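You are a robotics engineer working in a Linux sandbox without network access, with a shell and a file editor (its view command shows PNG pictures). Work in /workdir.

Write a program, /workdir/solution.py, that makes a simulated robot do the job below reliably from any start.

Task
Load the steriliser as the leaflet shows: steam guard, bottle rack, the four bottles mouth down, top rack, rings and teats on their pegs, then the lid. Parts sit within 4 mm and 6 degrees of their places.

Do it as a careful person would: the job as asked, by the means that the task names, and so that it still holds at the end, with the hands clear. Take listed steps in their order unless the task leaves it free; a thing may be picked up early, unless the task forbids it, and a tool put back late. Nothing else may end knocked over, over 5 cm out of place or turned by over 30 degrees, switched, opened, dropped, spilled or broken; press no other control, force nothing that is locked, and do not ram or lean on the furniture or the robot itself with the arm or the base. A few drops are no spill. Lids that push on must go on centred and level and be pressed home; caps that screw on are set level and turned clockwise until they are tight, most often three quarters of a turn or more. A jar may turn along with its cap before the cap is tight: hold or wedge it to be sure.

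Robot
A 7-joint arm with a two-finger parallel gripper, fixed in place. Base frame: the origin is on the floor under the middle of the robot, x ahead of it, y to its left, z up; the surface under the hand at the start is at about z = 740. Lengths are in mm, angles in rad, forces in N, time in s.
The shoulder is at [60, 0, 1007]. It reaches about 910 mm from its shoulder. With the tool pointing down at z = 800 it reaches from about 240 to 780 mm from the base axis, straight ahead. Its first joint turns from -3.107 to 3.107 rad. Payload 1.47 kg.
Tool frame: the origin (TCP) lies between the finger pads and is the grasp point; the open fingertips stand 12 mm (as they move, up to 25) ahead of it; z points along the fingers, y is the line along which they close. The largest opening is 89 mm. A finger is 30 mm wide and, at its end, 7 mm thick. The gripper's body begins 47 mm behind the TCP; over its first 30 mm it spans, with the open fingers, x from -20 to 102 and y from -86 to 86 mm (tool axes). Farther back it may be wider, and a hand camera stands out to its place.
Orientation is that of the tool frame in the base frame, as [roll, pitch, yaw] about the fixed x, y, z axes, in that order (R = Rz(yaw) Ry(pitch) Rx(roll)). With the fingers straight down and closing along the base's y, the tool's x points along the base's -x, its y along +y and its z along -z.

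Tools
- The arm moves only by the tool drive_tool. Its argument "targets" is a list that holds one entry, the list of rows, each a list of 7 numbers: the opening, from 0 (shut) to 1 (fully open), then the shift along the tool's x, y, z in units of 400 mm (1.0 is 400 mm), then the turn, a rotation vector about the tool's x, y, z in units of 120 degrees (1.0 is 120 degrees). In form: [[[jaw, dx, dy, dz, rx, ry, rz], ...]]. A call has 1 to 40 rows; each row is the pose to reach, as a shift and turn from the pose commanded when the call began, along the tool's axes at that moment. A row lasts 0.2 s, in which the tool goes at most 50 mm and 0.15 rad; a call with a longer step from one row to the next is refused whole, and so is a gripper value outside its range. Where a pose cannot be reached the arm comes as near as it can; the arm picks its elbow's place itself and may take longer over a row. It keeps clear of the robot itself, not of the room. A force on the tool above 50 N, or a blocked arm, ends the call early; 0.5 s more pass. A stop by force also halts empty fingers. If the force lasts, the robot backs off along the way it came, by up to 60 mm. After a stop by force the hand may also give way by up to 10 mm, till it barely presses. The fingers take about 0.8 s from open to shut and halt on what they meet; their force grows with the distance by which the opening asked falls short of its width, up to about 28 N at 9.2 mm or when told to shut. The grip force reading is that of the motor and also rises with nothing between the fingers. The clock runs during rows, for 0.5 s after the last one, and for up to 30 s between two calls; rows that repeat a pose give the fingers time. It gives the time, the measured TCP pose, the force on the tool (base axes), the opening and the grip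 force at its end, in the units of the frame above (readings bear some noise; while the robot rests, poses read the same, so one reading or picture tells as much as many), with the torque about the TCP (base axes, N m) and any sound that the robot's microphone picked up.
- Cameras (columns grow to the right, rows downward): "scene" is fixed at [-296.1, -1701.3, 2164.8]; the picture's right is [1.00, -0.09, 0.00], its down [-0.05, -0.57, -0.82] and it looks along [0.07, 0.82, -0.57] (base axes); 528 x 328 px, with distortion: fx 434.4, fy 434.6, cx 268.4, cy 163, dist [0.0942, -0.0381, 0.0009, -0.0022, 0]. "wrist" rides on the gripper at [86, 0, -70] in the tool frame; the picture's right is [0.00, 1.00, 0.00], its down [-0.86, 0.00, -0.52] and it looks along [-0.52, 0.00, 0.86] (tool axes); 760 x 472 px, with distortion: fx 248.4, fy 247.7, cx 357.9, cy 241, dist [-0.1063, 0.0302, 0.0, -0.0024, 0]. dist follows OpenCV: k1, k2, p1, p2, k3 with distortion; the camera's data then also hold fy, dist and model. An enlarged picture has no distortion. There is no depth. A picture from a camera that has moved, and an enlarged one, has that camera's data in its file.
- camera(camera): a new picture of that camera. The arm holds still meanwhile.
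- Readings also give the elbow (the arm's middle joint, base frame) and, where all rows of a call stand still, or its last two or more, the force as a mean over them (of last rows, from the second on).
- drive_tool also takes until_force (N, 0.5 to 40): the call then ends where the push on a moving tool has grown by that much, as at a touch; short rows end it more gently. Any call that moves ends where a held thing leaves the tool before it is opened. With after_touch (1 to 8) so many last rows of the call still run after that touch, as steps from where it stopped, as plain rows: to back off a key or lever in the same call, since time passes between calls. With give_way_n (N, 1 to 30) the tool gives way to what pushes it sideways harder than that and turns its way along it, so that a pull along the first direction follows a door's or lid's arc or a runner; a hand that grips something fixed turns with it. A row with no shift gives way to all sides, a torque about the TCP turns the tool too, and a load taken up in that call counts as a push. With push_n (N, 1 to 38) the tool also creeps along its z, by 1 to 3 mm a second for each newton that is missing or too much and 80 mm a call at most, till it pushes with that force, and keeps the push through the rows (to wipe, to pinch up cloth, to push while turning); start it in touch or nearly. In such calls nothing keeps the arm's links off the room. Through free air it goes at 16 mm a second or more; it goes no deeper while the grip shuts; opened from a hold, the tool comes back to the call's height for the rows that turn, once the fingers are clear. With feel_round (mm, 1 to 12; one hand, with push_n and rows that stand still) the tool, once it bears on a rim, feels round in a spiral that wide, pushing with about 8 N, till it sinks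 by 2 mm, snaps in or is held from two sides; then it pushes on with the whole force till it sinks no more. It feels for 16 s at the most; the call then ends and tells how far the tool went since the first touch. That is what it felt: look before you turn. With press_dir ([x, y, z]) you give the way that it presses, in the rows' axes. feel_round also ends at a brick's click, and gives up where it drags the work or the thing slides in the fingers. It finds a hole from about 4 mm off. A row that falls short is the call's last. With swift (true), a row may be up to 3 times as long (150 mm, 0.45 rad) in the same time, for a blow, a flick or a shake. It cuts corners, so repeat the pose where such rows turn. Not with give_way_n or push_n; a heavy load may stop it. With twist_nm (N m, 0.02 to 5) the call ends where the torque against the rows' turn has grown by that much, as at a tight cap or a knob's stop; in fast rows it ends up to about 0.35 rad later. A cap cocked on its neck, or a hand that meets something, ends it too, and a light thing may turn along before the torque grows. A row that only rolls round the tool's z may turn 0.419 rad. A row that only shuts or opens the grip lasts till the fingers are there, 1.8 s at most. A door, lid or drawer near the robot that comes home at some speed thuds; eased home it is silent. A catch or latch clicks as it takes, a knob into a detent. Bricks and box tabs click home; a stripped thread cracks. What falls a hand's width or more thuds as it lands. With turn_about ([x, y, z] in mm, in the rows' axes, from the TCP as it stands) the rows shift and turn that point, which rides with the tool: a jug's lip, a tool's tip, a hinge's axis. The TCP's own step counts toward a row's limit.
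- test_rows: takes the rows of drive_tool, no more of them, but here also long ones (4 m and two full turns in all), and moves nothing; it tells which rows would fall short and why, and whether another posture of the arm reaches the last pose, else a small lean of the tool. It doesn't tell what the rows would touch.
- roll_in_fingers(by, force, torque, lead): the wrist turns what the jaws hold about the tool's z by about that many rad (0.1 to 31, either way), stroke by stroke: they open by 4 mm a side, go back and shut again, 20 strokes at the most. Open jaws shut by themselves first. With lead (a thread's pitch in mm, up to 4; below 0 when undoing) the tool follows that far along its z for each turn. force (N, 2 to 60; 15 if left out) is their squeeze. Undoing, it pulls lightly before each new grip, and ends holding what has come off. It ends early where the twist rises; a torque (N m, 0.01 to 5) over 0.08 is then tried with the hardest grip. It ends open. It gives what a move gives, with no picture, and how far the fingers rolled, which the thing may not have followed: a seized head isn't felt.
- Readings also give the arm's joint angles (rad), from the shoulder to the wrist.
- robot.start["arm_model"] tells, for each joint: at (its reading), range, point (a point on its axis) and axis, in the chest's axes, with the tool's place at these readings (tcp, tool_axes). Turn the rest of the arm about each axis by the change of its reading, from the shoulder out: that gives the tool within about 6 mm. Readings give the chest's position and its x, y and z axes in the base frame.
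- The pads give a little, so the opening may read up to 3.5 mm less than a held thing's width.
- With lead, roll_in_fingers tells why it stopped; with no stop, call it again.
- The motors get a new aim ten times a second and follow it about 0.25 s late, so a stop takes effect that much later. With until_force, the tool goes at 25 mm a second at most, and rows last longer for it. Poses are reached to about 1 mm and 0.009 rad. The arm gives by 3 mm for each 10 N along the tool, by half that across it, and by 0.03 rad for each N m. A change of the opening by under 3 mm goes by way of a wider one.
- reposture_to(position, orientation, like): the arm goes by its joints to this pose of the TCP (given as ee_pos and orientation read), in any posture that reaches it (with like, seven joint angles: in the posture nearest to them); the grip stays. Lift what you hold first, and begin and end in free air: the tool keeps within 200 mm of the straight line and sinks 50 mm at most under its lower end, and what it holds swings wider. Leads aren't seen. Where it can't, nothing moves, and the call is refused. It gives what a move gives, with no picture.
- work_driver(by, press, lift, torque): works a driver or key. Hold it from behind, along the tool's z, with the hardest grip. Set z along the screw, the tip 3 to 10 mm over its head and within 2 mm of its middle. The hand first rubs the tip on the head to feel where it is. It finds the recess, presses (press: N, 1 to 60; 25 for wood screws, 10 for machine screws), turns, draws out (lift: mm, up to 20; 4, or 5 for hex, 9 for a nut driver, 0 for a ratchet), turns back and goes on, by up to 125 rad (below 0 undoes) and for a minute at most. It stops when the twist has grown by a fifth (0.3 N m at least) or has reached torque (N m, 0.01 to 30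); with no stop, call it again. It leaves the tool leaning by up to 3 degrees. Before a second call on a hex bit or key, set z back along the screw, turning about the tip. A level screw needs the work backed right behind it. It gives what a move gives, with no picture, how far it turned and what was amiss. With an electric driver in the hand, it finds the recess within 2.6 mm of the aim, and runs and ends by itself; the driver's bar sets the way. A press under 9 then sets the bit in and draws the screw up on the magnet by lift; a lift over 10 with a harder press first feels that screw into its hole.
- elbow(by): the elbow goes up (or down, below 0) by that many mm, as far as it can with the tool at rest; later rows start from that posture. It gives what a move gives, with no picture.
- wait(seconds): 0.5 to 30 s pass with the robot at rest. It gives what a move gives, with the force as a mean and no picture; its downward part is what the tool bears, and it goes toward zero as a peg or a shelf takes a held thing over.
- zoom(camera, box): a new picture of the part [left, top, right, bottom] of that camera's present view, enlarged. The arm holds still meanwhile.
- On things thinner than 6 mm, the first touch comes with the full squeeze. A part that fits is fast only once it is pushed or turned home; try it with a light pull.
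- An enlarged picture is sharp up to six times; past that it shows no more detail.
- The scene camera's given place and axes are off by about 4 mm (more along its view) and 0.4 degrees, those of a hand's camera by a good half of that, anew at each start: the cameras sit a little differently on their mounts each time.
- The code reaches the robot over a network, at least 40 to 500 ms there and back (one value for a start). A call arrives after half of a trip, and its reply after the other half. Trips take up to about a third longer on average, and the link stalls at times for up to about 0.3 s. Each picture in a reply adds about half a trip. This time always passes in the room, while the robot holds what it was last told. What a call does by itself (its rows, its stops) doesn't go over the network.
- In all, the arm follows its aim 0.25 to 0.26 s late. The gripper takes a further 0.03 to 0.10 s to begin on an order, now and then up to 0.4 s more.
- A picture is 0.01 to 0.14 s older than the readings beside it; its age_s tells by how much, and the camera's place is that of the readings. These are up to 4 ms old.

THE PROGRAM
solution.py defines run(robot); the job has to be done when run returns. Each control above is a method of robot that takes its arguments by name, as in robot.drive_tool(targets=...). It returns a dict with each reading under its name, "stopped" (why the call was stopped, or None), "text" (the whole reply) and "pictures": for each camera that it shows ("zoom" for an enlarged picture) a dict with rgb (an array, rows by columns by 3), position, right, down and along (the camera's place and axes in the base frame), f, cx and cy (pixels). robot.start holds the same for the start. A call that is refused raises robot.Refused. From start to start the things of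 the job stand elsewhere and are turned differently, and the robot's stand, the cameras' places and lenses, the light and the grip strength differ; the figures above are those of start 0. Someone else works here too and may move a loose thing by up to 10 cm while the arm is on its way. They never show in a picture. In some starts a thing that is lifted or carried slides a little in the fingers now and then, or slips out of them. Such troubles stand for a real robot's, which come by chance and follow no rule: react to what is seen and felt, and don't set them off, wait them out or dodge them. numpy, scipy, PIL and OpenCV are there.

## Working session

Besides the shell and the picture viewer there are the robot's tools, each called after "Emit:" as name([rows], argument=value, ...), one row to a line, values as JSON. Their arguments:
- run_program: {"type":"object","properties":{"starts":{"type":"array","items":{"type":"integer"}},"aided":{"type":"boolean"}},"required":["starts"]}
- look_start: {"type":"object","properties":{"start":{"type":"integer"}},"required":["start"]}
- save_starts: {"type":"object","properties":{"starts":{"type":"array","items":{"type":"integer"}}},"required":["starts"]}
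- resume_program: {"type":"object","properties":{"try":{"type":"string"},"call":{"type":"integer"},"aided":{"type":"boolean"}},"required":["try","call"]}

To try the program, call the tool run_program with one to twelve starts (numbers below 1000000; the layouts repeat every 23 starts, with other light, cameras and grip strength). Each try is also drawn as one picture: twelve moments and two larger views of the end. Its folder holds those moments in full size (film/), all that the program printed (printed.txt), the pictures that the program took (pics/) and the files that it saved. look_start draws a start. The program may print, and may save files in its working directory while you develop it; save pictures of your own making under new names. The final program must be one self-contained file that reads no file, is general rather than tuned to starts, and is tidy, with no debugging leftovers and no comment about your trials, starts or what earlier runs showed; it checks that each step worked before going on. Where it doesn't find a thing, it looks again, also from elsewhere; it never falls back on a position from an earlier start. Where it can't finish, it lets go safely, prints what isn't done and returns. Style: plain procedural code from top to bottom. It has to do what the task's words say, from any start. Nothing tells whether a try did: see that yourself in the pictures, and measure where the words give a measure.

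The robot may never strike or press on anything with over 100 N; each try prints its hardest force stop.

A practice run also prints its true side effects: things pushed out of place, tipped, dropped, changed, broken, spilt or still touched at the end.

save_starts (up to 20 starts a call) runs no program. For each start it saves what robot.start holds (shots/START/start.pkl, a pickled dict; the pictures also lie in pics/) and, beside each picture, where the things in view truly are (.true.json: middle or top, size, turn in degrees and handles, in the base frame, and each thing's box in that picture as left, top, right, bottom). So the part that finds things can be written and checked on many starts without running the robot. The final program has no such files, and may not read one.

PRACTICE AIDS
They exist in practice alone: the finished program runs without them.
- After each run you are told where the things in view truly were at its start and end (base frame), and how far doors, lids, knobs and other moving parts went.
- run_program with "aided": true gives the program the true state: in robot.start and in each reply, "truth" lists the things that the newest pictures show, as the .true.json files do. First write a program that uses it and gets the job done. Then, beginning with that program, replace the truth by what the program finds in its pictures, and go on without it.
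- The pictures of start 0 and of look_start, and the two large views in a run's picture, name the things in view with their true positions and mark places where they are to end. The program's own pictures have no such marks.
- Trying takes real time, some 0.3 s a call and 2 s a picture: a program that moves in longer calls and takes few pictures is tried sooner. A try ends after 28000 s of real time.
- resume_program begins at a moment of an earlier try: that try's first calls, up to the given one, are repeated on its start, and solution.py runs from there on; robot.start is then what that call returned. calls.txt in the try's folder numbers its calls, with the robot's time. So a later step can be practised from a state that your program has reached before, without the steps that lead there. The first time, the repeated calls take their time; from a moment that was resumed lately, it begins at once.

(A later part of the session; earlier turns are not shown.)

View /workdir/view/a.png

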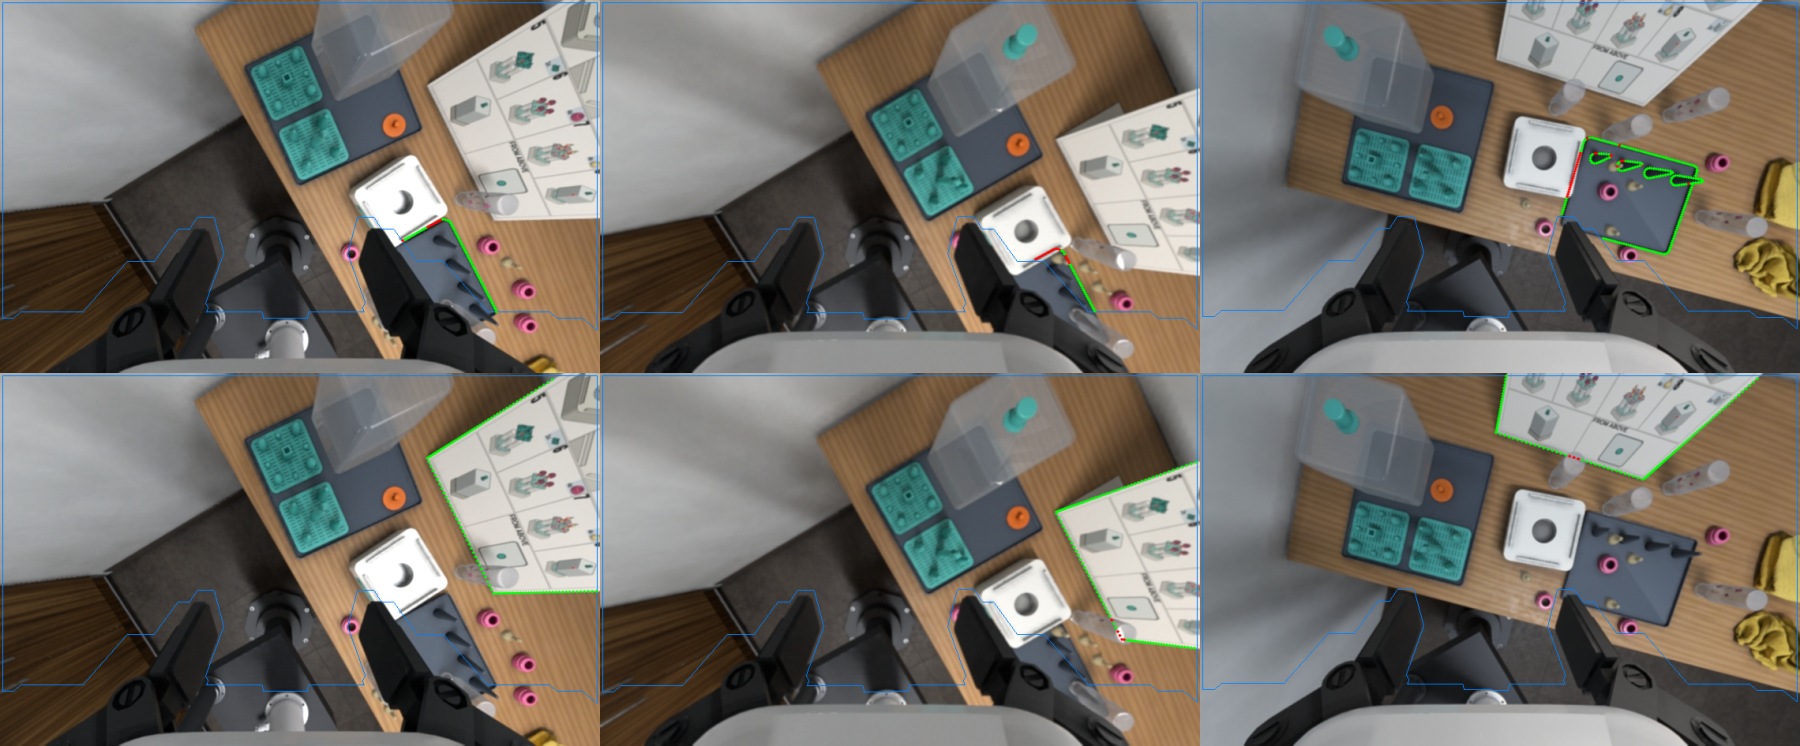

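```bash
cd /workdir && ls -la . src dev runs | head -120 && wc -l src/*.py dev/*.py
```

```text
.:
total 64
drwxr-xr-x  9 agent agent  4096 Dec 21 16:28 .
drwxr-xr-x 22 root  root   4096 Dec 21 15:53 ..
drwxr-xr-x  2 agent agent  4096 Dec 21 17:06 dev
drwxr-xr-x  2 agent agent  4096 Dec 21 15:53 pics
drwxr-xr-x 22 agent agent  4096 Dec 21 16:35 runs
drwxr-xr-x 28 agent agent  4096 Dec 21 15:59 shots
-rw-r--r--  1 agent agent 24037 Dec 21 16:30 solution.py
drwxr-xr-x  2 agent agent  4096 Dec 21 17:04 src
drwxr-xr-x  3 agent agent  4096 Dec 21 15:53 start0
drwxr-xr-x  2 agent agent  4096 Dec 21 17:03 view

dev:
total 112
drwxr-xr-x 2 agent agent 4096 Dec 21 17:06 .
drwxr-xr-x 9 agent agent 4096 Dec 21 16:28 ..
-rw-r--r-- 1 agent agent 2799 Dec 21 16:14 cal0.py
-rw-r--r-- 1 agent agent 1502 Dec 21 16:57 col.py
-rw-r--r-- 1 agent agent  624 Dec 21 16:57 data.py
-rw-r--r-- 1 agent agent 4943 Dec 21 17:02 dim2.py
-rw-r--r-- 1 agent agent 3466 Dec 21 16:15 dims.py
-rw-r--r-- 1 agent agent  176 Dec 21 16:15 he0.npy
-rw-r--r-- 1 agent agent 1155 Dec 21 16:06 kin.py
-rw-r--r-- 1 agent agent 1183 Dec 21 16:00 lib0.py
-rw-r--r-- 1 agent agent 6775 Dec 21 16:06 lib1.py
-rw-r--r-- 1 agent agent  446 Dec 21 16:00 mont.py
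-rw-r--r-- 1 agent agent  856 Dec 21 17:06 moves.py
-rw-r--r-- 1 agent agent 1032 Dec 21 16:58 ortho.py
-rw-r--r-- 1 agent agent  544 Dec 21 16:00 ov.py
-rw-r--r-- 1 agent agent  607 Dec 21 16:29 p2.py
-rw-r--r-- 1 agent agent 1816 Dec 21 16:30 plantest.py
-rw-r--r-- 1 agent agent  696 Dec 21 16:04 sheet.py
-rw-r--r-- 1 agent agent  918 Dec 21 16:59 t1.py
-rw-r--r-- 1 agent agent 1733 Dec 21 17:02 t2.py
-rw-r--r-- 1 agent agent  622 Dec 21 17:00 t3.py
-rw-r--r-- 1 agent agent 1197 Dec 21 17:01 t4.py
-rw-r--r-- 1 agent agent 1075 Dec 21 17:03 t5.py
-rw-r--r-- 1 agent agent 1088 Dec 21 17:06 t6.py
-rw-r--r-- 1 agent agent 1616 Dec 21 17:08 t7.py
-rw-r--r-- 1 agent agent 2482 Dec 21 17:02 vis.py

runs:
total 88
drwxr-xr-x 22 agent agent 4096 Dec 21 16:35 .
drwxr-xr-x  9 agent agent 4096 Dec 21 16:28 ..
drwxr-xr-x  4 agent agent 4096 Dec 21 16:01 003_start0
drwxr-xr-x  4 agent agent 4096 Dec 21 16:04 004_start0
drwxr-xr-x  4 agent agent 4096 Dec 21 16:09 005_start0
drwxr-xr-x  4 agent agent 4096 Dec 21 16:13 006_start0
drwxr-xr-x  4 agent agent 4096 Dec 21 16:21 007_start0
drwxr-xr-x  4 agent agent 4096 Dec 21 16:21 007_start1
drwxr-xr-x  4 agent agent 4096 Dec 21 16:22 007_start10
drwxr-xr-x  4 agent agent 4096 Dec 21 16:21 007_start11
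drwxr-xr-x  4 agent agent 4096 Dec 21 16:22 007_start2
drwxr-xr-x  4 agent agent 4096 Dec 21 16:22 007_start3
drwxr-xr-x  4 agent agent 4096 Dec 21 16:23 007_start4
drwxr-xr-x  4 agent agent 4096 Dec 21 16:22 007_start5
drwxr-xr-x  4 agent agent 4096 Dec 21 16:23 007_start6
drwxr-xr-x  4 agent agent 4096 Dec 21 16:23 007_start7
drwxr-xr-x  4 agent agent 4096 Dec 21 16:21 007_start8
drwxr-xr-x  4 agent agent 4096 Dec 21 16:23 007_start9
drwxr-xr-x  4 agent agent 4096 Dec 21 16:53 008_start0
drwxr-xr-x  4 agent agent 4096 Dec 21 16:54 008_start1
drwxr-xr-x  4 agent agent 4096 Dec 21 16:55 008_start2
drwxr-xr-x  4 agent agent 4096 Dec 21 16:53 008_start4

src:
total 52
drwxr-xr-x 2 agent agent  4096 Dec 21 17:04 .
drwxr-xr-x 9 agent agent  4096 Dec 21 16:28 ..
-rw-r--r-- 1 agent agent  6020 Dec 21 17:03 a_geo.py
-rw-r--r-- 1 agent agent 11084 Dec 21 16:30 b_move.py
-rw-r--r-- 1 agent agent 10749 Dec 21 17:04 c_see.py
-rw-r--r-- 1 agent agent  3066 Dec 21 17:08 d_find.py
-rw-r--r-- 1 agent agent  7349 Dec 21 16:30 t_aided.py
  156 src/a_geo.py
  253 src/b_move.py
  206 src/c_see.py
   58 src/d_find.py
  100 src/t_aided.py
   45 dev/cal0.py
   24 dev/col.py
   12 dev/data.py
   61 dev/dim2.py
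   54 dev/dims.py
   20 dev/kin.py
   25 dev/lib0.py
   83 dev/lib1.py
   11 dev/mont.py
   12 dev/moves.py
   18 dev/ortho.py
   10 dev/ov.py
   10 dev/p2.py
   23 dev/plantest.py
   14 dev/sheet.py
   13 dev/t1.py
   25 dev/t2.py
   10 dev/t3.py
   16 dev/t4.py
   17 dev/t5.py
   14 dev/t6.py
   18 dev/t7.py
   39 dev/vis.py
 1347 total
```

```bash
cd /workdir && cat src/a_geo.py
```

```text
"""Load the bottle steriliser: guard, bottle rack, bottles, top rack, rings, teats, lid.

Lengths are in mm and angles in degrees. A pose is a 4 x 4 matrix in the base frame. The frame
of a part lies in the middle of its foot, with z up as the part is loaded. `job` is the dict that
holds the robot, its last reading, the camera's calibration and what is known of each thing.
"""
import cv2
import numpy as np
from scipy.spatial.transform import Rotation

# ---------------------------------------------------------------- poses and shapes


def shift(x=0.0, y=0.0, z=0.0):
    pose = np.eye(4)
    pose[:3, 3] = x, y, z
    return pose


def turn(x=0.0, y=0.0, z=0.0):
    """The pose that turns by a rotation vector."""
    pose = np.eye(4)
    pose[:3, :3] = cv2.Rodrigues(np.radians([x, y, z]))[0]
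    return pose


def turn_of(pose):
    return Rotation.from_matrix(pose[:3, :3]).as_rotvec(degrees=True)


def carry(pose, points):
    return np.asarray(points) @ pose[:3, :3].T + pose[:3, 3]


def yaw_of(pose):
    return np.degrees(np.arctan2(pose[1, 0], pose[0, 0]))


def tilt_of(pose):
    return np.degrees(np.arccos(np.clip(pose[2, 2], -1, 1)))


def wrap(angle, period=360.0):
    return (angle + period / 2) % period - period / 2


def gap(a, b):
    """The level distance between two poses."""
    return np.linalg.norm(a[:2, 3] - b[:2, 3])


def circle(radius, z, x=0.0, y=0.0):
    angles = np.linspace(0, 2 * np.pi, 48, endpoint=False)
    return np.c_[x + radius * np.cos(angles), y + radius * np.sin(angles), np.full(48, z)]


def oblong(half_x, half_y, corner, z):
    arc = circle(corner, z, half_x - corner, half_y - corner)[:13:2]
    return np.vstack([arc, arc[::-1] * [-1, 1, 1], arc * [-1, -1, 1], arc[::-1] * [1, -1, 1]])


def lathe(*profile, x=0.0, y=0.0):
    return np.vstack([circle(radius, z, x, y) for radius, z in profile])


def block(half, corner, *heights):
    return np.vstack([oblong(half, half, corner, z) for z in heights])


def fourfold(piece):
    return [carry(turn(z=angle), piece) for angle in (0, 90, 180, 270)]


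# Each kind of thing as a list of convex pieces.
SHAPE = {
    'base': [block(90, 18, 0, 50.5)],
    'guard': [lathe((29.9, 0.9), (30.3, 4.3)), lathe((7, 4.3), (7, 19))],
    'rack': [block(74.9, 16, 0, 4.4), lathe((10.4, 5), (10.4, 122)), block(6, 0.1, 122, 143.5),
             *fourfold(lathe((13.5, 5), (4.6, 64), x=42, y=42))],
    'bottle': [lathe((17.5, 0), (19, 5), (19, 12), (17.5, 17)),
               lathe((17.5, 17), (25.5, 34), (24, 65)),
               lathe((24, 65), (25.3, 100), (24.7, 109.5), (23, 112))],
    'top rack': [block(74.9, 16, 0, 3.8), block(11, 0.1, 4, 34),
                 *fourfold(lathe((11.5, 4), (11.5, 23), (6, 31), x=47, y=47)),
                 *fourfold(lathe((8, 4), (8, 7.5), (5, 11), x=55))],
    'ring': [lathe((24.3, 0.4), (24, 12.6)), lathe((20.8, 12.6), (20.8, 18.7), (18.6, 21))],
    'teat': [lathe((14.9, 0), (14.5, 7), (12.4, 12), (5.7, 18.5)),
             lathe((5, 18.5), (6.3, 30.4), (4.4, 34.7), (2, 36))],
    'lid': [np.vstack([block(85.8, 15, 0, 171), block(83.4, 15, 177)]),
            lathe((20, 177), (20, 180), (13, 200)), lathe((15.9, 204.7), (14, 208.5))],
    'rack tray': [np.vstack([oblong(175, 185, 10, z) for z in (0, 10)])],
    'draining tray': [np.vstack([oblong(160, 130, 10, z) for z in (0, 10)]),
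                      *(lathe((16, 4), (4, 64), x=x, y=88) for x in (-117, -39, 39, 117))],
    'leaflet': [np.array([[x, y, z] for x in (-210, 210) for y, z in ((0, 0), (135, 265), (204, 0))])],
}
HEIGHT = {kind: np.vstack(pieces)[:, 2].max() for kind, pieces in SHAPE.items()}
SQUARE = ('base', 'rack', 'top rack', 'lid')

# Where each kind goes: the thing that bears it, its seats in that thing's frame, and how far
# above its seat it first meets something.
SEATS = {
    'guard': ('base', [shift(z=28)], 22),
    'rack': ('base', [shift(z=50)], 9),
    'bottle': ('rack', [turn(z=a) @ shift(42, 42, 5) for a in (0, 90, 180, 270)], 60),
    'top rack': ('rack', [shift(z=122)], 24),
    'ring': ('top rack', [turn(z=a) @ shift(47, 47, 4) for a in (0, 90, 180, 270)], 27),
    'teat': ('top rack', [turn(z=a) @ shift(55, 0, 4) for a in (0, 90, 180, 270)], 7),
    'lid': ('base', [shift(z=50)], 162),
}

# How each kind is gripped: its width there, the lowest height of the pads, and the opening with
# which the fingers come.
GRIP = {
    'guard': (14, 6.5, 44),
    'rack': (12, 123.5, 44),
    'bottle': (50, 86, 80),
    'top rack': (22, 9, 52),
    'ring': (48.4, 2.5, 72),
    'teat': (12.4, 21, 44),
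    'lid': (32, 187, 66),
}

TABLE = 740.0
WIDEST = 88.8
FINGERS_DOWN = turn(x=180)
CAMERA = np.array([[0, -0.856, -0.517, 86], [1, 0, 0, 0], [0, -0.517, 0.856, -70.5], [0, 0, 0, 1]])


def lead(opening):
    """How far the fingertips stand ahead of the TCP."""
    return np.sqrt(55 ** 2 - (opening / 2 - 9) ** 2) - 30


def attitude(heading, lean):
    """The hand with its camera toward `heading` and its fingers leaning that way from plumb."""
    return turn(z=heading) @ turn(y=-lean) @ FINGERS_DOWN


def box_points(low, high, spacing):
    axes = [np.linspace(a, b, int(abs(b - a) / spacing) + 2) for a, b in zip(low, high)]
    grid = np.stack(np.meshgrid(*axes), -1).reshape(-1, 3)
    return grid[((grid == low) | (grid == high)).any(1)]


def hand_points(opening):
    """Points on the skin of the fingers and, with some room to spare, of the gripper's body."""
    inner, tip = opening / 2, lead(opening)
    finger = np.vstack([box_points((-14.5, inner, tip - 10), (14.5, inner + 7, tip), 5),
                        box_points((-14.5, inner, tip - 34), (14.5, inner + 12, tip - 10), 6),
                        box_points((-17, inner, -47), (17, inner + 34, tip - 34), 8)])
    return np.vstack([finger, finger * [1, -1, 1],
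                      box_points((-24, -inner - 44, -77), (24, inner + 44, -43), 9),
                      box_points((24, -55, -110), (106, 55, -41), 9),
                      box_points((-42, -70, -190), (42, 70, -74), 12)])
```

```bash
cd /workdir && cat src/b_move.py
```

```text
# ---------------------------------------------------------------- the arm


def arm_chain(job, angles):
    """The tool's pose, and a point on each joint's axis with that axis, at these joint angles."""
    model, pose, points, axes = job['arm'], job['chest'], [], []
    for point, axis, change in zip(model['point'], model['axis'], angles - np.array(model['at'])):
        points.append(carry(pose, point))
        axes.append(pose[:3, :3] @ axis)
        step = turn(*np.degrees(change) * np.array(axis))
        step[:3, 3] = point - step[:3, :3] @ point
        pose = pose @ step
    tool = shift(*model['tcp'])
    tool[:3, :3] = np.array(model['tool_axes']).T
    return pose @ tool, np.array(points), np.array(axes)


def bearing(job, pose):
    """The direction in which a pose lies from the shoulder, and how far out."""
    x, y = pose[:2, 3] - job['shoulder'][:2]
    return np.degrees(np.arctan2(y, x)), np.hypot(x, y)


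def solve_arm(job, pose):
    """Joint angles for a pose, with the elbow up and not stretched; None where there are none."""
    direction = bearing(job, pose)[0]
    angles = np.radians([direction, 23, 0, 80, 0, 70, wrap(direction - yaw_of(pose))])
    low, high = np.array(job['arm']['range']).T + [[0.1], [-0.1]]
    low[3], free = 0.72, [0, 1, 3, 4, 5, 6]
    for _ in range(25):
        tool, points, axes = arm_chain(job, angles)
        miss = np.r_[pose[:3, 3] - tool[:3, 3], 300 * np.radians(turn_of(pose @ np.linalg.inv(tool)))]
        if np.abs(miss).max() < 1:
            return angles
        slope = np.vstack([np.cross(axes, tool[:3, 3] - points).T, 300 * axes.T])[:, free]
        step = np.linalg.solve(slope.T @ slope + 100 * np.eye(6), slope.T @ miss)
        angles[free] += step * min(1, 0.4 / np.abs(step).max())
        angles = np.clip(angles, low, high)
    return None


def tool_pose(job):
    pose = shift(*job['reading']['ee_pos'])
    pose[:3, :3] = Rotation.from_euler('xyz', job['reading']['orientation']).as_matrix()
    return pose


def blend(a, b, share):
    pose = a @ turn(*share * turn_of(np.linalg.inv(a) @ b))
    pose[:3, 3] = a[:3, 3] + share * (b[:3, 3] - a[:3, 3])
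    return pose


def follow(job, poses, step=40.0, **options):
    """Drive through the poses by `step` mm a row; gives why it stopped early, or None."""
    poses = [tool_pose(job), *poses]
    lengths = [max(np.linalg.norm(b[:3, 3] - a[:3, 3]) / step,
                   np.linalg.norm(turn_of(np.linalg.inv(a) @ b)) / 7, 1e-6)
               for a, b in zip(poses, poses[1:])]
    marks = np.r_[0, np.cumsum(lengths)]
    shares = np.interp(np.linspace(0, marks[-1], int(marks[-1]) + 2)[1:], marks, range(len(poses)))
    stops = []
    for share in shares:
        index = min(int(share), len(poses) - 2)
        stops.append(blend(poses[index], poses[index + 1], share - index))
    for first in range(0, len(stops), 40):
        back = np.linalg.inv(tool_pose(job))
        rows = [[job['jaw'] / WIDEST, *(back @ stop)[:3, 3] / 400, *turn_of(back @ stop) / 120]
                for stop in stops[first:first + 40]]
        job['reading'] = job['robot'].drive_tool(targets=[np.array(rows).tolist()], **options)
        if job['reading']['stopped']:
            return job['reading']['stopped']
    return None


def set_jaw(job, opening):
    job['jaw'] = float(np.clip(opening, 0, WIDEST))
    job['reading'] = job['robot'].drive_tool(targets=[[[job['jaw'] / WIDEST] + [0.0] * 6]])


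def rest(job):
    job['reading'] = job['robot'].wait(seconds=0.5)


def settle(job, goal, point=(0, 0, 0), within=0.5):
    """Work the joints' play out until this point of the tool is over its place at `goal`."""
    for _ in range(5):
        miss = carry(goal, point) - carry(tool_pose(job), point)
        if np.linalg.norm(miss * [1, 1, 0.5]) < within:
            return
        if follow(job, [shift(*miss) @ tool_pose(job)]):
            return


# ---------------------------------------------------------------- room to move

CELL = 2.0
CORNER = np.array([-200.0, -800.0])
CELLS = (900, 650)


def cells_of(points):
    """The map's column and row under each point."""
    cells = np.round((np.asarray(points)[..., :2] - CORNER) / CELL).astype(np.int32)
    return np.clip(cells, 0, [CELLS[1] - 1, CELLS[0] - 1])


def disc(radius):
    span = np.arange(-int(radius / CELL), int(radius / CELL) + 1) * CELL
    return (np.hypot(span, span[:, None]) <= radius).astype(np.uint8)


def relief(job, leave_out=()):
    """The height of the counter and of all that stands on it, as a map."""
    heights = job['ground'].copy()
    for thing in job['things']:
        if thing is job['held'] or any(thing is other for other in leave_out):
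            continue
        for piece in SHAPE[thing['kind']]:
            points = carry(thing['pose'], piece)
            cover = cv2.fillConvexPoly(np.zeros(CELLS, np.uint8), cv2.convexHull(cells_of(points)), 1)
            np.maximum(heights, points[:, 2].max(), out=heights, where=cover > 0)
    return heights


def sunk(heights, points):
    """How deep the deepest point lies under the map; below zero where all are above it."""
    cells = cells_of(points)
    return (heights[cells[:, 1], cells[:, 0]] - points[:, 2]).max()


def arm_is_free(job, heights, pose):
    """Whether the pose is in reach with the forearm and wrist well above the map."""
    angles = solve_arm(job, pose)
    if angles is None:
        return False
    joints = arm_chain(job, angles)[1]
    spine = np.vstack([np.linspace(joints[3], joints[5], 14),
                       np.linspace(joints[5], carry(pose, (0, 0, -260)), 4),
                       np.linspace(carry(pose, (0, 0, -260)), carry(pose, (0, 0, -180)), 4)])
    skin = np.vstack([circle(60, -25)[::4], circle(35, -60)[::6], [[0, 0, -65]]])
    return sunk(heights, (spine[:, None] + skin).reshape(-1, 3)) < 0


def load_points(kind):
    """Points on a part that stand for it while it is carried."""
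    points = np.vstack(SHAPE[kind])
    foot = box_points(points.min(0), points.max(0) * [1, 1, 0], 12)
    if kind not in SQUARE:
        foot = foot[np.hypot(foot[:, 0], foot[:, 1]) < points[:, 0].max()]
    return np.vstack([points[::2], foot])


def route(job, heights, points, start, goal):
    """Poses that take these points of the tool up, round the shoulder over the map, and down."""
    ends = []
    for pose in (start, goal):
        direction, out = bearing(job, pose)
        angles = Rotation.from_matrix((turn(z=-direction) @ pose @ FINGERS_DOWN)[:3, :3])
        ends.append([direction, out, pose[2, 3], *angles.as_euler('ZYX', degrees=True)])
    count = int(max(gap(start, goal) / 15, abs(ends[1][3] - ends[0][3]) / 6)) + 2
    poses = []
    for direction, out, z, *angles in np.linspace(*ends, count):
        pose = shift(out, 0, z)
        pose[:3, :3] = Rotation.from_euler('ZYX', angles, degrees=True).as_matrix()
        poses.append(shift(*job['shoulder'][:2]) @ turn(z=direction) @ pose @ FINGERS_DOWN)
    needed = np.array([pose[2, 3] + max(0, sunk(heights, carry(pose, points)) + 22) for pose in poses])
    arch = np.minimum(np.maximum.accumulate(needed), np.maximum.accumulate(needed[::-1])[::-1])
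    arch = np.max([arch, np.r_[arch[1:], 0], np.r_[0, arch[:-1]]], axis=0)
    return [shift(z=z - pose[2, 3]) @ pose for z, pose in zip(arch, poses)] + [goal]


def travel(job, goal):
    """Go to a pose over whatever is in the way; gives why it stopped early, or None."""
    points = hand_points(job['jaw'])
    if job['held']:
        kind = job['held']['kind']
        points = np.vstack([hand_points(GRIP[kind][0]), carry(job['grip'], load_points(kind))])
    poses = route(job, cv2.dilate(relief(job), disc(20)), points, tool_pose(job), goal)
    return follow(job, poses, 30.0 if job['held'] else 45.0)


# ---------------------------------------------------------------- choosing a grip

MARGINS = (20, 13, 9, 6, 4, 2)


def grips(kind):
    """The ways to hold an upright part, each as its cost and the tool's pose in the part's frame."""
    width, lowest, _ = GRIP[kind]
    for lean in (0, 10, -10, 20, -17) + (() if kind == 'guard' else (30, 40)):
        back = np.clip(lean / 3, -8, 8)
        height = lowest + (14.5 - abs(back)) * abs(np.sin(np.radians(lean)))
        pose = shift(z=height) @ attitude(0, lean) @ shift(back, 0, -lead(width))
        for heading in (0, 30, 60) if kind == 'lid' else (0,):
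            yield (lean / (22 if lean > 0 else 10)) ** 2 + (heading > 0), turn(z=heading) @ pose


def best_stance(job, maps, kind, place, hold, openings, rise):
    """The cheapest tool pose that holds a part at `place`, turned in any way that looks the same.

    The hand needs room there at these openings, and the arm has to reach `rise` higher.
    """
    points, choices = np.vstack([hand_points(opening) for opening in openings]), []
    for angle in range(0, 360, 90 if kind in SQUARE else 6):
        pose = place @ turn(z=angle) @ hold
        twist, skin = abs(wrap(yaw_of(pose) - bearing(job, pose)[0])), carry(pose, points)
        room = next((margin for margin in MARGINS if sunk(maps[margin], skin) < 0), 0)
        if room and twist < 150:
            choices.append(((twist / 70) ** 2 + 30 / room, pose))
    for cost, pose in sorted(choices, key=lambda choice: choice[0])[:25]:
        if arm_is_free(job, maps[MARGINS[1]], pose) and solve_arm(job, shift(z=rise) @ pose) is not None:
            return cost, pose
    return np.inf, None


def widened(heights):
    return {margin: cv2.dilate(heights, disc(margin)) for margin in MARGINS}


def seat_maps(job, thing):
    """The maps for setting a part down; the fingers follow the guard into the base's well."""
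    inside = [one(job, 'base')] if thing['kind'] == 'guard' else []
    return widened(relief(job, [thing] + inside))


def seat_stance(job, maps, kind, seat, hold):
    width = GRIP[kind][0]
    return best_stance(job, maps, kind, seat, hold, (width, width + 10), SEATS[kind][2] + 30)


def plan_pick(job, thing, seat):
    """The tool pose that takes the part so that it can be carried to its seat, or None."""
    kind, best = thing['kind'], (np.inf, None)
    width, _, opening = GRIP[kind]
    here, there = widened(relief(job, [thing])), seat_maps(job, thing)
    for cost, hold in sorted(grips(kind), key=lambda grip: grip[0]):
        if cost + 60 / MARGINS[0] > best[0]:
            break
        taking, start = best_stance(job, here, kind, thing['pose'], hold, (width, opening), 80)
        setting, goal = (np.inf, None) if start is None else seat_stance(job, there, kind, seat, hold)
        if cost + taking + setting < best[0]:
            points = np.vstack([hand_points(width), carry(np.linalg.inv(hold), load_points(kind))])
            way = route(job, here[MARGINS[0]], points, start, goal)
            cost += 20 * any(solve_arm(job, pose) is None for pose in way[::2])
            best = min(best, (cost + taking + setting, start), key=lambda choice: choice[0])
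    return best[1]


def one(job, kind):
    return next((thing for thing in job['things'] if thing['kind'] == kind), None)
```

```bash
cd /workdir && cat src/c_see.py src/d_find.py
```

```text
# ---------------------------------------------------------------- pictures

# Rims inside a thing's outline: +1 where the inside looks more like the thing, -1 where less,
# 0 where it may be either.
RIMS = {
    'base': [(circle(31.45, 50.5), 0)],
    'bottle': [(circle(23.8, 111), 1)],
    'ring': [(circle(12.8, 21), 0)],
    'top rack': [(block(6.55, 0.1, 34.2), 0)],
    'lid': [(block(82.8, 12.5, 0), -1), (SHAPE['lid'][2], 0)],
    'draining tray': [(peg, 0) for peg in SHAPE['draining tray'][1:]],
}


def view_of(shot):
    view = shift(*shot['position'])
    axes = np.column_stack([shot['right'], shot['down'], shot['along']])
    view[:3, :3] = Rotation.from_matrix(axes).as_matrix()
    return view


def zoom_box(job, points):
    """The part of the hand camera's plain picture that holds these points."""
    lens = job['robot'].start['pictures']['wrist']
    size = np.array(lens['rgb'].shape[1::-1], float)
    if points is None:
        return [0, 0, int(size[0]), int(size[1])]
    local = carry(np.linalg.inv(tool_pose(job) @ job['mount']), points)
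    rays = np.clip(local[:, :2] / np.maximum(local[:, 2:], 20), -1.6, 1.6)
    spread = (rays ** 2).sum(1, keepdims=True)
    bend = 1 + lens['dist'][0] * spread + lens['dist'][1] * spread ** 2
    pixels = np.clip(rays * bend * lens['f'] + [lens['cx'], lens['cy']], 0, size)
    half = size / 2 * np.clip(((np.ptp(pixels, axis=0) * 1.15 + 40) / size).max(), 1 / 6, 1)
    middle = np.clip((pixels.min(0) + pixels.max(0)) / 2, half, size - half)
    return [int(edge) for edge in np.r_[middle - half, middle + half]]


def make_picture(job, shot, tool, opening):
    """A shot with its colour cast taken out, its place, and a mask of what the hand leaves clear."""
    job['mounts'].append(np.linalg.inv(tool) @ view_of(shot))
    job['mount'] = np.mean(job['mounts'], axis=0)
    picture = {'rgb': cv2.GaussianBlur(shot['rgb'].astype(np.float32), (0, 0), 0.7) / job['cast'],
               'view': blend(view_of(shot), tool @ job['mount'], 0.5),
               'f': shot['f'], 'centre': (shot['cx'], shot['cy'])}
    picture['tool'] = picture['view'] @ np.linalg.inv(job['mount'])
    picture['clear'] = np.zeros(shot['rgb'].shape[:2], np.uint8)
    picture['clear'][3:-3, 3:-3] = 1
    for piece in hand_pieces(opening):
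        cover(job, picture, picture['clear'], carry(picture['tool'], piece))
    return picture


def take_picture(job, points=None):
    """An undistorted picture from the hand at rest, enlarged round these points."""
    rest(job)
    shot = job['robot'].zoom(camera='wrist', box=zoom_box(job, points))['pictures']['zoom']
    return make_picture(job, shot, tool_pose(job), job['reading']['opening'])


def project(job, picture, points, skew=None):
    view = picture['view'] @ (job['skew'] if skew is None else skew)
    local = (np.asarray(points) - view[:3, 3]) @ view[:3, :3]
    return local[..., :2] / np.maximum(local[..., 2:], 5) * picture['f'] + picture['centre']


def cover(job, picture, mask, points):
    """Clear the part of a mask that a convex piece covers."""
    pixels = np.clip(project(job, picture, points), -20000, 20000).astype(np.int32)
    cv2.fillConvexPoly(mask, cv2.convexHull(pixels), 0)


def read(image, pixels, outside=0):
    pixels = np.clip(pixels, -9, 30000).astype(np.float32)
    return cv2.remap(image, pixels[..., 0], pixels[..., 1], cv2.INTER_LINEAR, borderValue=outside)


def hand_pieces(opening):
    """Convex pieces that hold all of the hand that its camera sees."""
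    inner, tip, pieces = opening / 2, lead(opening), []
    for low, high in (((-16, inner - 1, tip - 40), (16, inner + 8.5, tip + 1.5)),
                      ((-16, inner, tip - 50), (16, inner + 15, tip - 9)),
                      ((-19, inner - 2, -60), (19, inner + 24, tip - 32)),
                      ((-19, 8, -75), (19, inner + 45, tip - 52))):
        corners = box_points(low, high, 1000)
        pieces += [corners, corners * [1, -1, 1]]
    return pieces + [box_points((-38, -70, -75), (38, 70, -50), 1000)]


def likeness(kind, rgb):
    """How much each colour is like that of this kind; pale things go by their darkest channel."""
    logs = 100 * np.log(np.maximum(rgb, 0) + 2)
    red, blue = logs[..., 0] - logs[..., 1], logs[..., 2] - logs[..., 1]
    if kind in ('rack', 'top rack', 'knob'):
        return np.interp(-red, (0, 25, 65), (0, 0.2, 1))
    if kind == 'guard':
        return np.interp(red - np.maximum(blue, -1.4 * red) / 2, (0, 40, 100), (0, 0.35, 1))
    if kind == 'ring':
        return np.interp(blue + 1.3 * red, (10, 70), (0, 1))
    if kind == 'teat':
        return np.exp(-((red - 5) / 12) ** 2 - (np.maximum(abs(blue + 24) - 4, 0) / 10) ** 2)
    if kind.endswith('tray'):
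        return np.clip((blue - red + 20) / 30, 0, 1)
    return logs.min(-1) / (60 if kind in ('base', 'leaflet') else 25)


# ---------------------------------------------------------------- measuring by edges


def outline(job, picture, kind, pose, clear):
    """Points of a thing that lie on its edges in this picture, with outward normals and signs."""
    pieces = [(piece, 1) for piece in SHAPE[kind]]
    hulls, found = [], []
    for piece, sign in pieces + RIMS.get(kind, []):
        pixels = project(job, picture, carry(pose, piece)).astype(np.float32)
        order = cv2.convexHull(pixels, returnPoints=False).ravel()
        order = np.r_[order, order[0]]
        hulls.append(pixels[order])
        marks = np.r_[0, np.cumsum(np.linalg.norm(np.diff(pixels[order], axis=0), axis=1) + 1e-6)]
        along = np.arange(0.5, marks[-1], max(3.0, marks[-1] / 240))
        side = np.searchsorted(marks, along) - 1
        share = ((along - marks[side]) / np.diff(marks)[side])[:, None]
        first, second = order[side], order[side + 1]
        normals = (pixels[second] - pixels[first])[:, ::-1] * [1, -1] / np.diff(marks)[side, None]
        found.append(np.c_[piece[first] * (1 - share) + piece[second] * share, normals,
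                           np.full(len(side), sign), np.full(len(side), len(found) < len(pieces))])
    found = np.vstack(found)
    if len(found) == 0:
        return found[:, :3], found[:, 3:5], found[:, 5]
    pixels, bare = project(job, picture, carry(pose, found[:, :3])), np.ones_like(clear)
    for hull in hulls[:len(pieces)]:
        cv2.fillConvexPoly(bare, np.clip(hull * 8, -1e6, 1e6).astype(np.int32), 0, shift=3)
    keep = (read(bare, (pixels + 2 * found[:, 3:5])[None])[0] > 0) | (found[:, 6] == 0)
    keep &= read(clear, pixels[None] + np.array([-3, 0, 3])[:, None, None] * found[:, 3:5]).all(0)
    return found[keep, :3], found[keep, 3:5], found[keep, 5]


def find_edges(job, picture, kind, pose, clear, reach):
    """For each visible point of the outline, the best edge within `reach` pixels across it."""
    points, normals, signs = outline(job, picture, kind, pose, clear)
    if len(points) == 0:
        return points, normals, normals, np.zeros(0, bool)
    pixels = project(job, picture, carry(pose, points))
    steps = np.arange(-2 * int(reach + 4), 2 * int(reach + 4) + 1) / 2
    lines = pixels[:, None] + steps[:, None] * normals[:, None]
    beside = (normals[:, ::-1] * [1, -1])[:, None]
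    colours = np.mean([read(picture['rgb'], lines + step * beside) for step in (-1.5, 0, 1.5)], 0)
    like = likeness(kind, colours)
    jump = np.linalg.norm(colours[:, 8:-4] - colours[:, 4:-8], axis=2) / (colours.mean((1, 2))[:, None] + 20)
    fall = (like[:, :-12] - like[:, 12:]) * signs[:, None]
    fall[signs == 0] = 1
    score = np.sqrt(jump) * np.clip(fall, 0, 0.6) * (1 - 0.4 * (steps[6:-6] / (reach + 2)) ** 2)
    peak = (jump[:, 1:-1] >= jump[:, :-2]) & (jump[:, 1:-1] > jump[:, 2:])
    score = score[:, 1:-1] * peak * read(clear, lines)[:, 7:-7] * (jump[:, 1:-1] > 0.035) * (fall[:, 1:-1] > 0.12)
    rows, best = np.arange(len(points)), score.argmax(1)
    before, at, after = (jump[rows, best + k] for k in range(3))
    offset = steps[7:-7][best] + np.clip((after - before) / (4 * (2 * at - before - after) + 1e-9), -0.25, 0.25)
    return points, normals, pixels + offset[:, None] * normals, score.max(1) > 0


def nudge(values):
    return shift(*values[:3]) @ turn(*values[3:])


def fit(job, pictures, kind, pose, spread, reach, pivot=0.0, skew_spread=(0,) * 6, hidden_by=()):
    """Move a thing's pose, and with `skew_spread` the camera's, until its edges lie on those seen.

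    `spread` tells how far each may go along and about its own axes, turning at height `pivot`;
    `reach` is how far off the edges may be at first. Gives the pose, the share of the visible
    outline that agrees with it, and the camera's skew.
    """
    spread = np.r_[spread, skew_spread].astype(float)
    free, values, clears, scales = np.flatnonzero(spread), np.zeros(12), [], []
    for picture in pictures:
        clears.append(picture['clear'].copy())
        for points in hidden_by:
            cover(job, picture, clears[-1], points)
        scales.append(picture['f'] / np.linalg.norm(picture['view'][:3, 3] - carry(pose, (0, 0, HEIGHT[kind] / 2))))

    def poses(values):
        return pose @ shift(z=pivot) @ nudge(values[:6]) @ shift(z=-pivot), job['skew'] @ nudge(values[6:])

    def misses(values, edges):
        moved, skew = poses(values)
        return np.concatenate([((project(job, picture, carry(moved, points), skew) - seen) * normals).sum(1)
                               for picture, (points, normals, seen, _) in zip(pictures, edges)])

    for stage in reach * np.array([1, 0.6, 0.35, 0.2, 0.1, 0, 0]):
        moved, skew = poses(values)
        reaches = [np.clip(stage * scale, 2.5, 60) for scale in scales]
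        edges = [find_edges(dict(job, skew=skew), picture, kind, moved, clear, pixels)
                 for picture, clear, pixels in zip(pictures, clears, reaches)]
        good = np.concatenate([edge[3] for edge in edges])
        if good.sum() < 12:
            return pose, 0.0, job['skew']
        widths = np.concatenate([np.full(len(edge[3]), pixels) for edge, pixels in zip(edges, reaches)])
        for narrowing in (1.5, 3, 4):
            miss = misses(values, edges)
            slope = np.column_stack([misses(values + 0.01 * np.eye(12)[k], edges) - miss for k in free]) / 0.01
            weights = good / (1 + (miss * narrowing / widths) ** 2) ** 2 / widths ** 2
            values[free] -= np.linalg.solve(slope.T * weights @ slope + np.diag(spread[free] ** -2.0),
                                            slope.T * weights @ miss + values[free] / spread[free] ** 2)
    near = np.concatenate([np.full(len(edge[3]), max(1.5, 0.7 * scale)) for edge, scale in zip(edges, scales)])
    moved, skew = poses(values)
    return moved, np.mean(good & (abs(misses(values, edges)) < near)), skew


# ---------------------------------------------------------------- finding things

# The plainest level outline of each kind, how far to either side of it the colours are compared,
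# and the turn after which it looks the same.
CONTOURS = {
    'leaflet': (np.array([[-218, 20, 6], [-210, 0, 6], [210, 0, 6], [218, 20, 6]]), 10, 360),
    'rack tray': (oblong(175, 185, 10, 6), 10, 180),
    'draining tray': (oblong(160, 130, 10, 6), 10, 180),
    'base': (block(90, 18, 50), 6, 90),
    'lid': (block(85.8, 15, 173), 7, 90),
    'rack': (block(75, 16, 6), 6, 90),
    'top rack': (block(75, 16, 6), 6, 90),
    'bottle': (circle(24.5, 112), 5, 0),
    'guard': (circle(30, 6), 6, 0),
    'ring': (circle(23, 14), 6, 0),
    'teat': (circle(13, 10), 6, 0),
}


def steepness(picture, points):
    rays = picture['view'][:3, 3] - points
    return rays[..., 2] / np.linalg.norm(rays, axis=-1)


def sweep(job, pictures, kind, middle, half, count):
    """The `count` upright poses within `half` of `middle` at which a kind's contour shows best."""
    contour, band, period = CONTOURS[kind]
    cell = band / 2
    rim = int((np.hypot(contour[:, 0], contour[:, 1]).max() + band) / cell) + 1
    span = cell * np.arange(-int(half / cell) - rim, int(half / cell) + rim + 1)
    plane = np.dstack([*np.meshgrid(middle[0] + span, middle[1] + span),
                       np.full((len(span),) * 2, middle[2] + contour[0, 2])])
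    total, views = 0.0, 0.0
    for picture in pictures:
        pixels = project(job, picture, plane)
        weight = read(picture['clear'], pixels) * steepness(picture, plane) ** 6
        total, views = total + weight * likeness(kind, read(picture['rgb'], pixels)), views + weight
    like = np.where(views > 0, total / (views + 1e-9), np.nan).astype(np.float32)
    loop = contour[:, :2] if kind == 'leaflet' else np.vstack([contour, contour[:1]])[:, :2]
    marks = np.r_[0, np.cumsum(np.linalg.norm(np.diff(loop, axis=0), axis=1))]
    along = np.linspace(0.015, 0.985, 24) * marks[-1]
    points, ahead = (np.column_stack([np.interp(along + step, marks, loop[:, k]) for k in (0, 1)])
                     for step in (0, 1))
    normals = (ahead - points)[:, ::-1] * [1, -1]
    size, yaws, scores = len(span) - 2 * rim, np.arange(0, period + 1e-3, 4.5), []
    for yaw in yaws:
        sides = [rim + np.round((points + way * band * normals) @ turn(z=yaw)[:2, :2].T / cell).astype(int)
                 for way in (-1, 1)]
        inner, outer = (np.array([like[j:j + size, i:i + size] for i, j in side]) for side in sides)
        falls = np.nan_to_num(np.clip(inner - outer, -0.3, 0.6))
        scores.append(falls.mean(0) - 0.4 * falls.std(0))
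    best = cv2.GaussianBlur(np.max(scores, 0), (0, 0), 0.7)
    rows, columns = np.nonzero((best == cv2.dilate(best, np.ones((13, 13)))) & (best > 0.02))
    return [(best[j, i], shift(*plane[j + rim, i + rim, :2], middle[2])
             @ turn(z=yaws[np.argmax([score[j, i] for score in scores])]))
            for _, j, i in sorted(zip(-best[rows, columns], rows, columns))[:count]]
```

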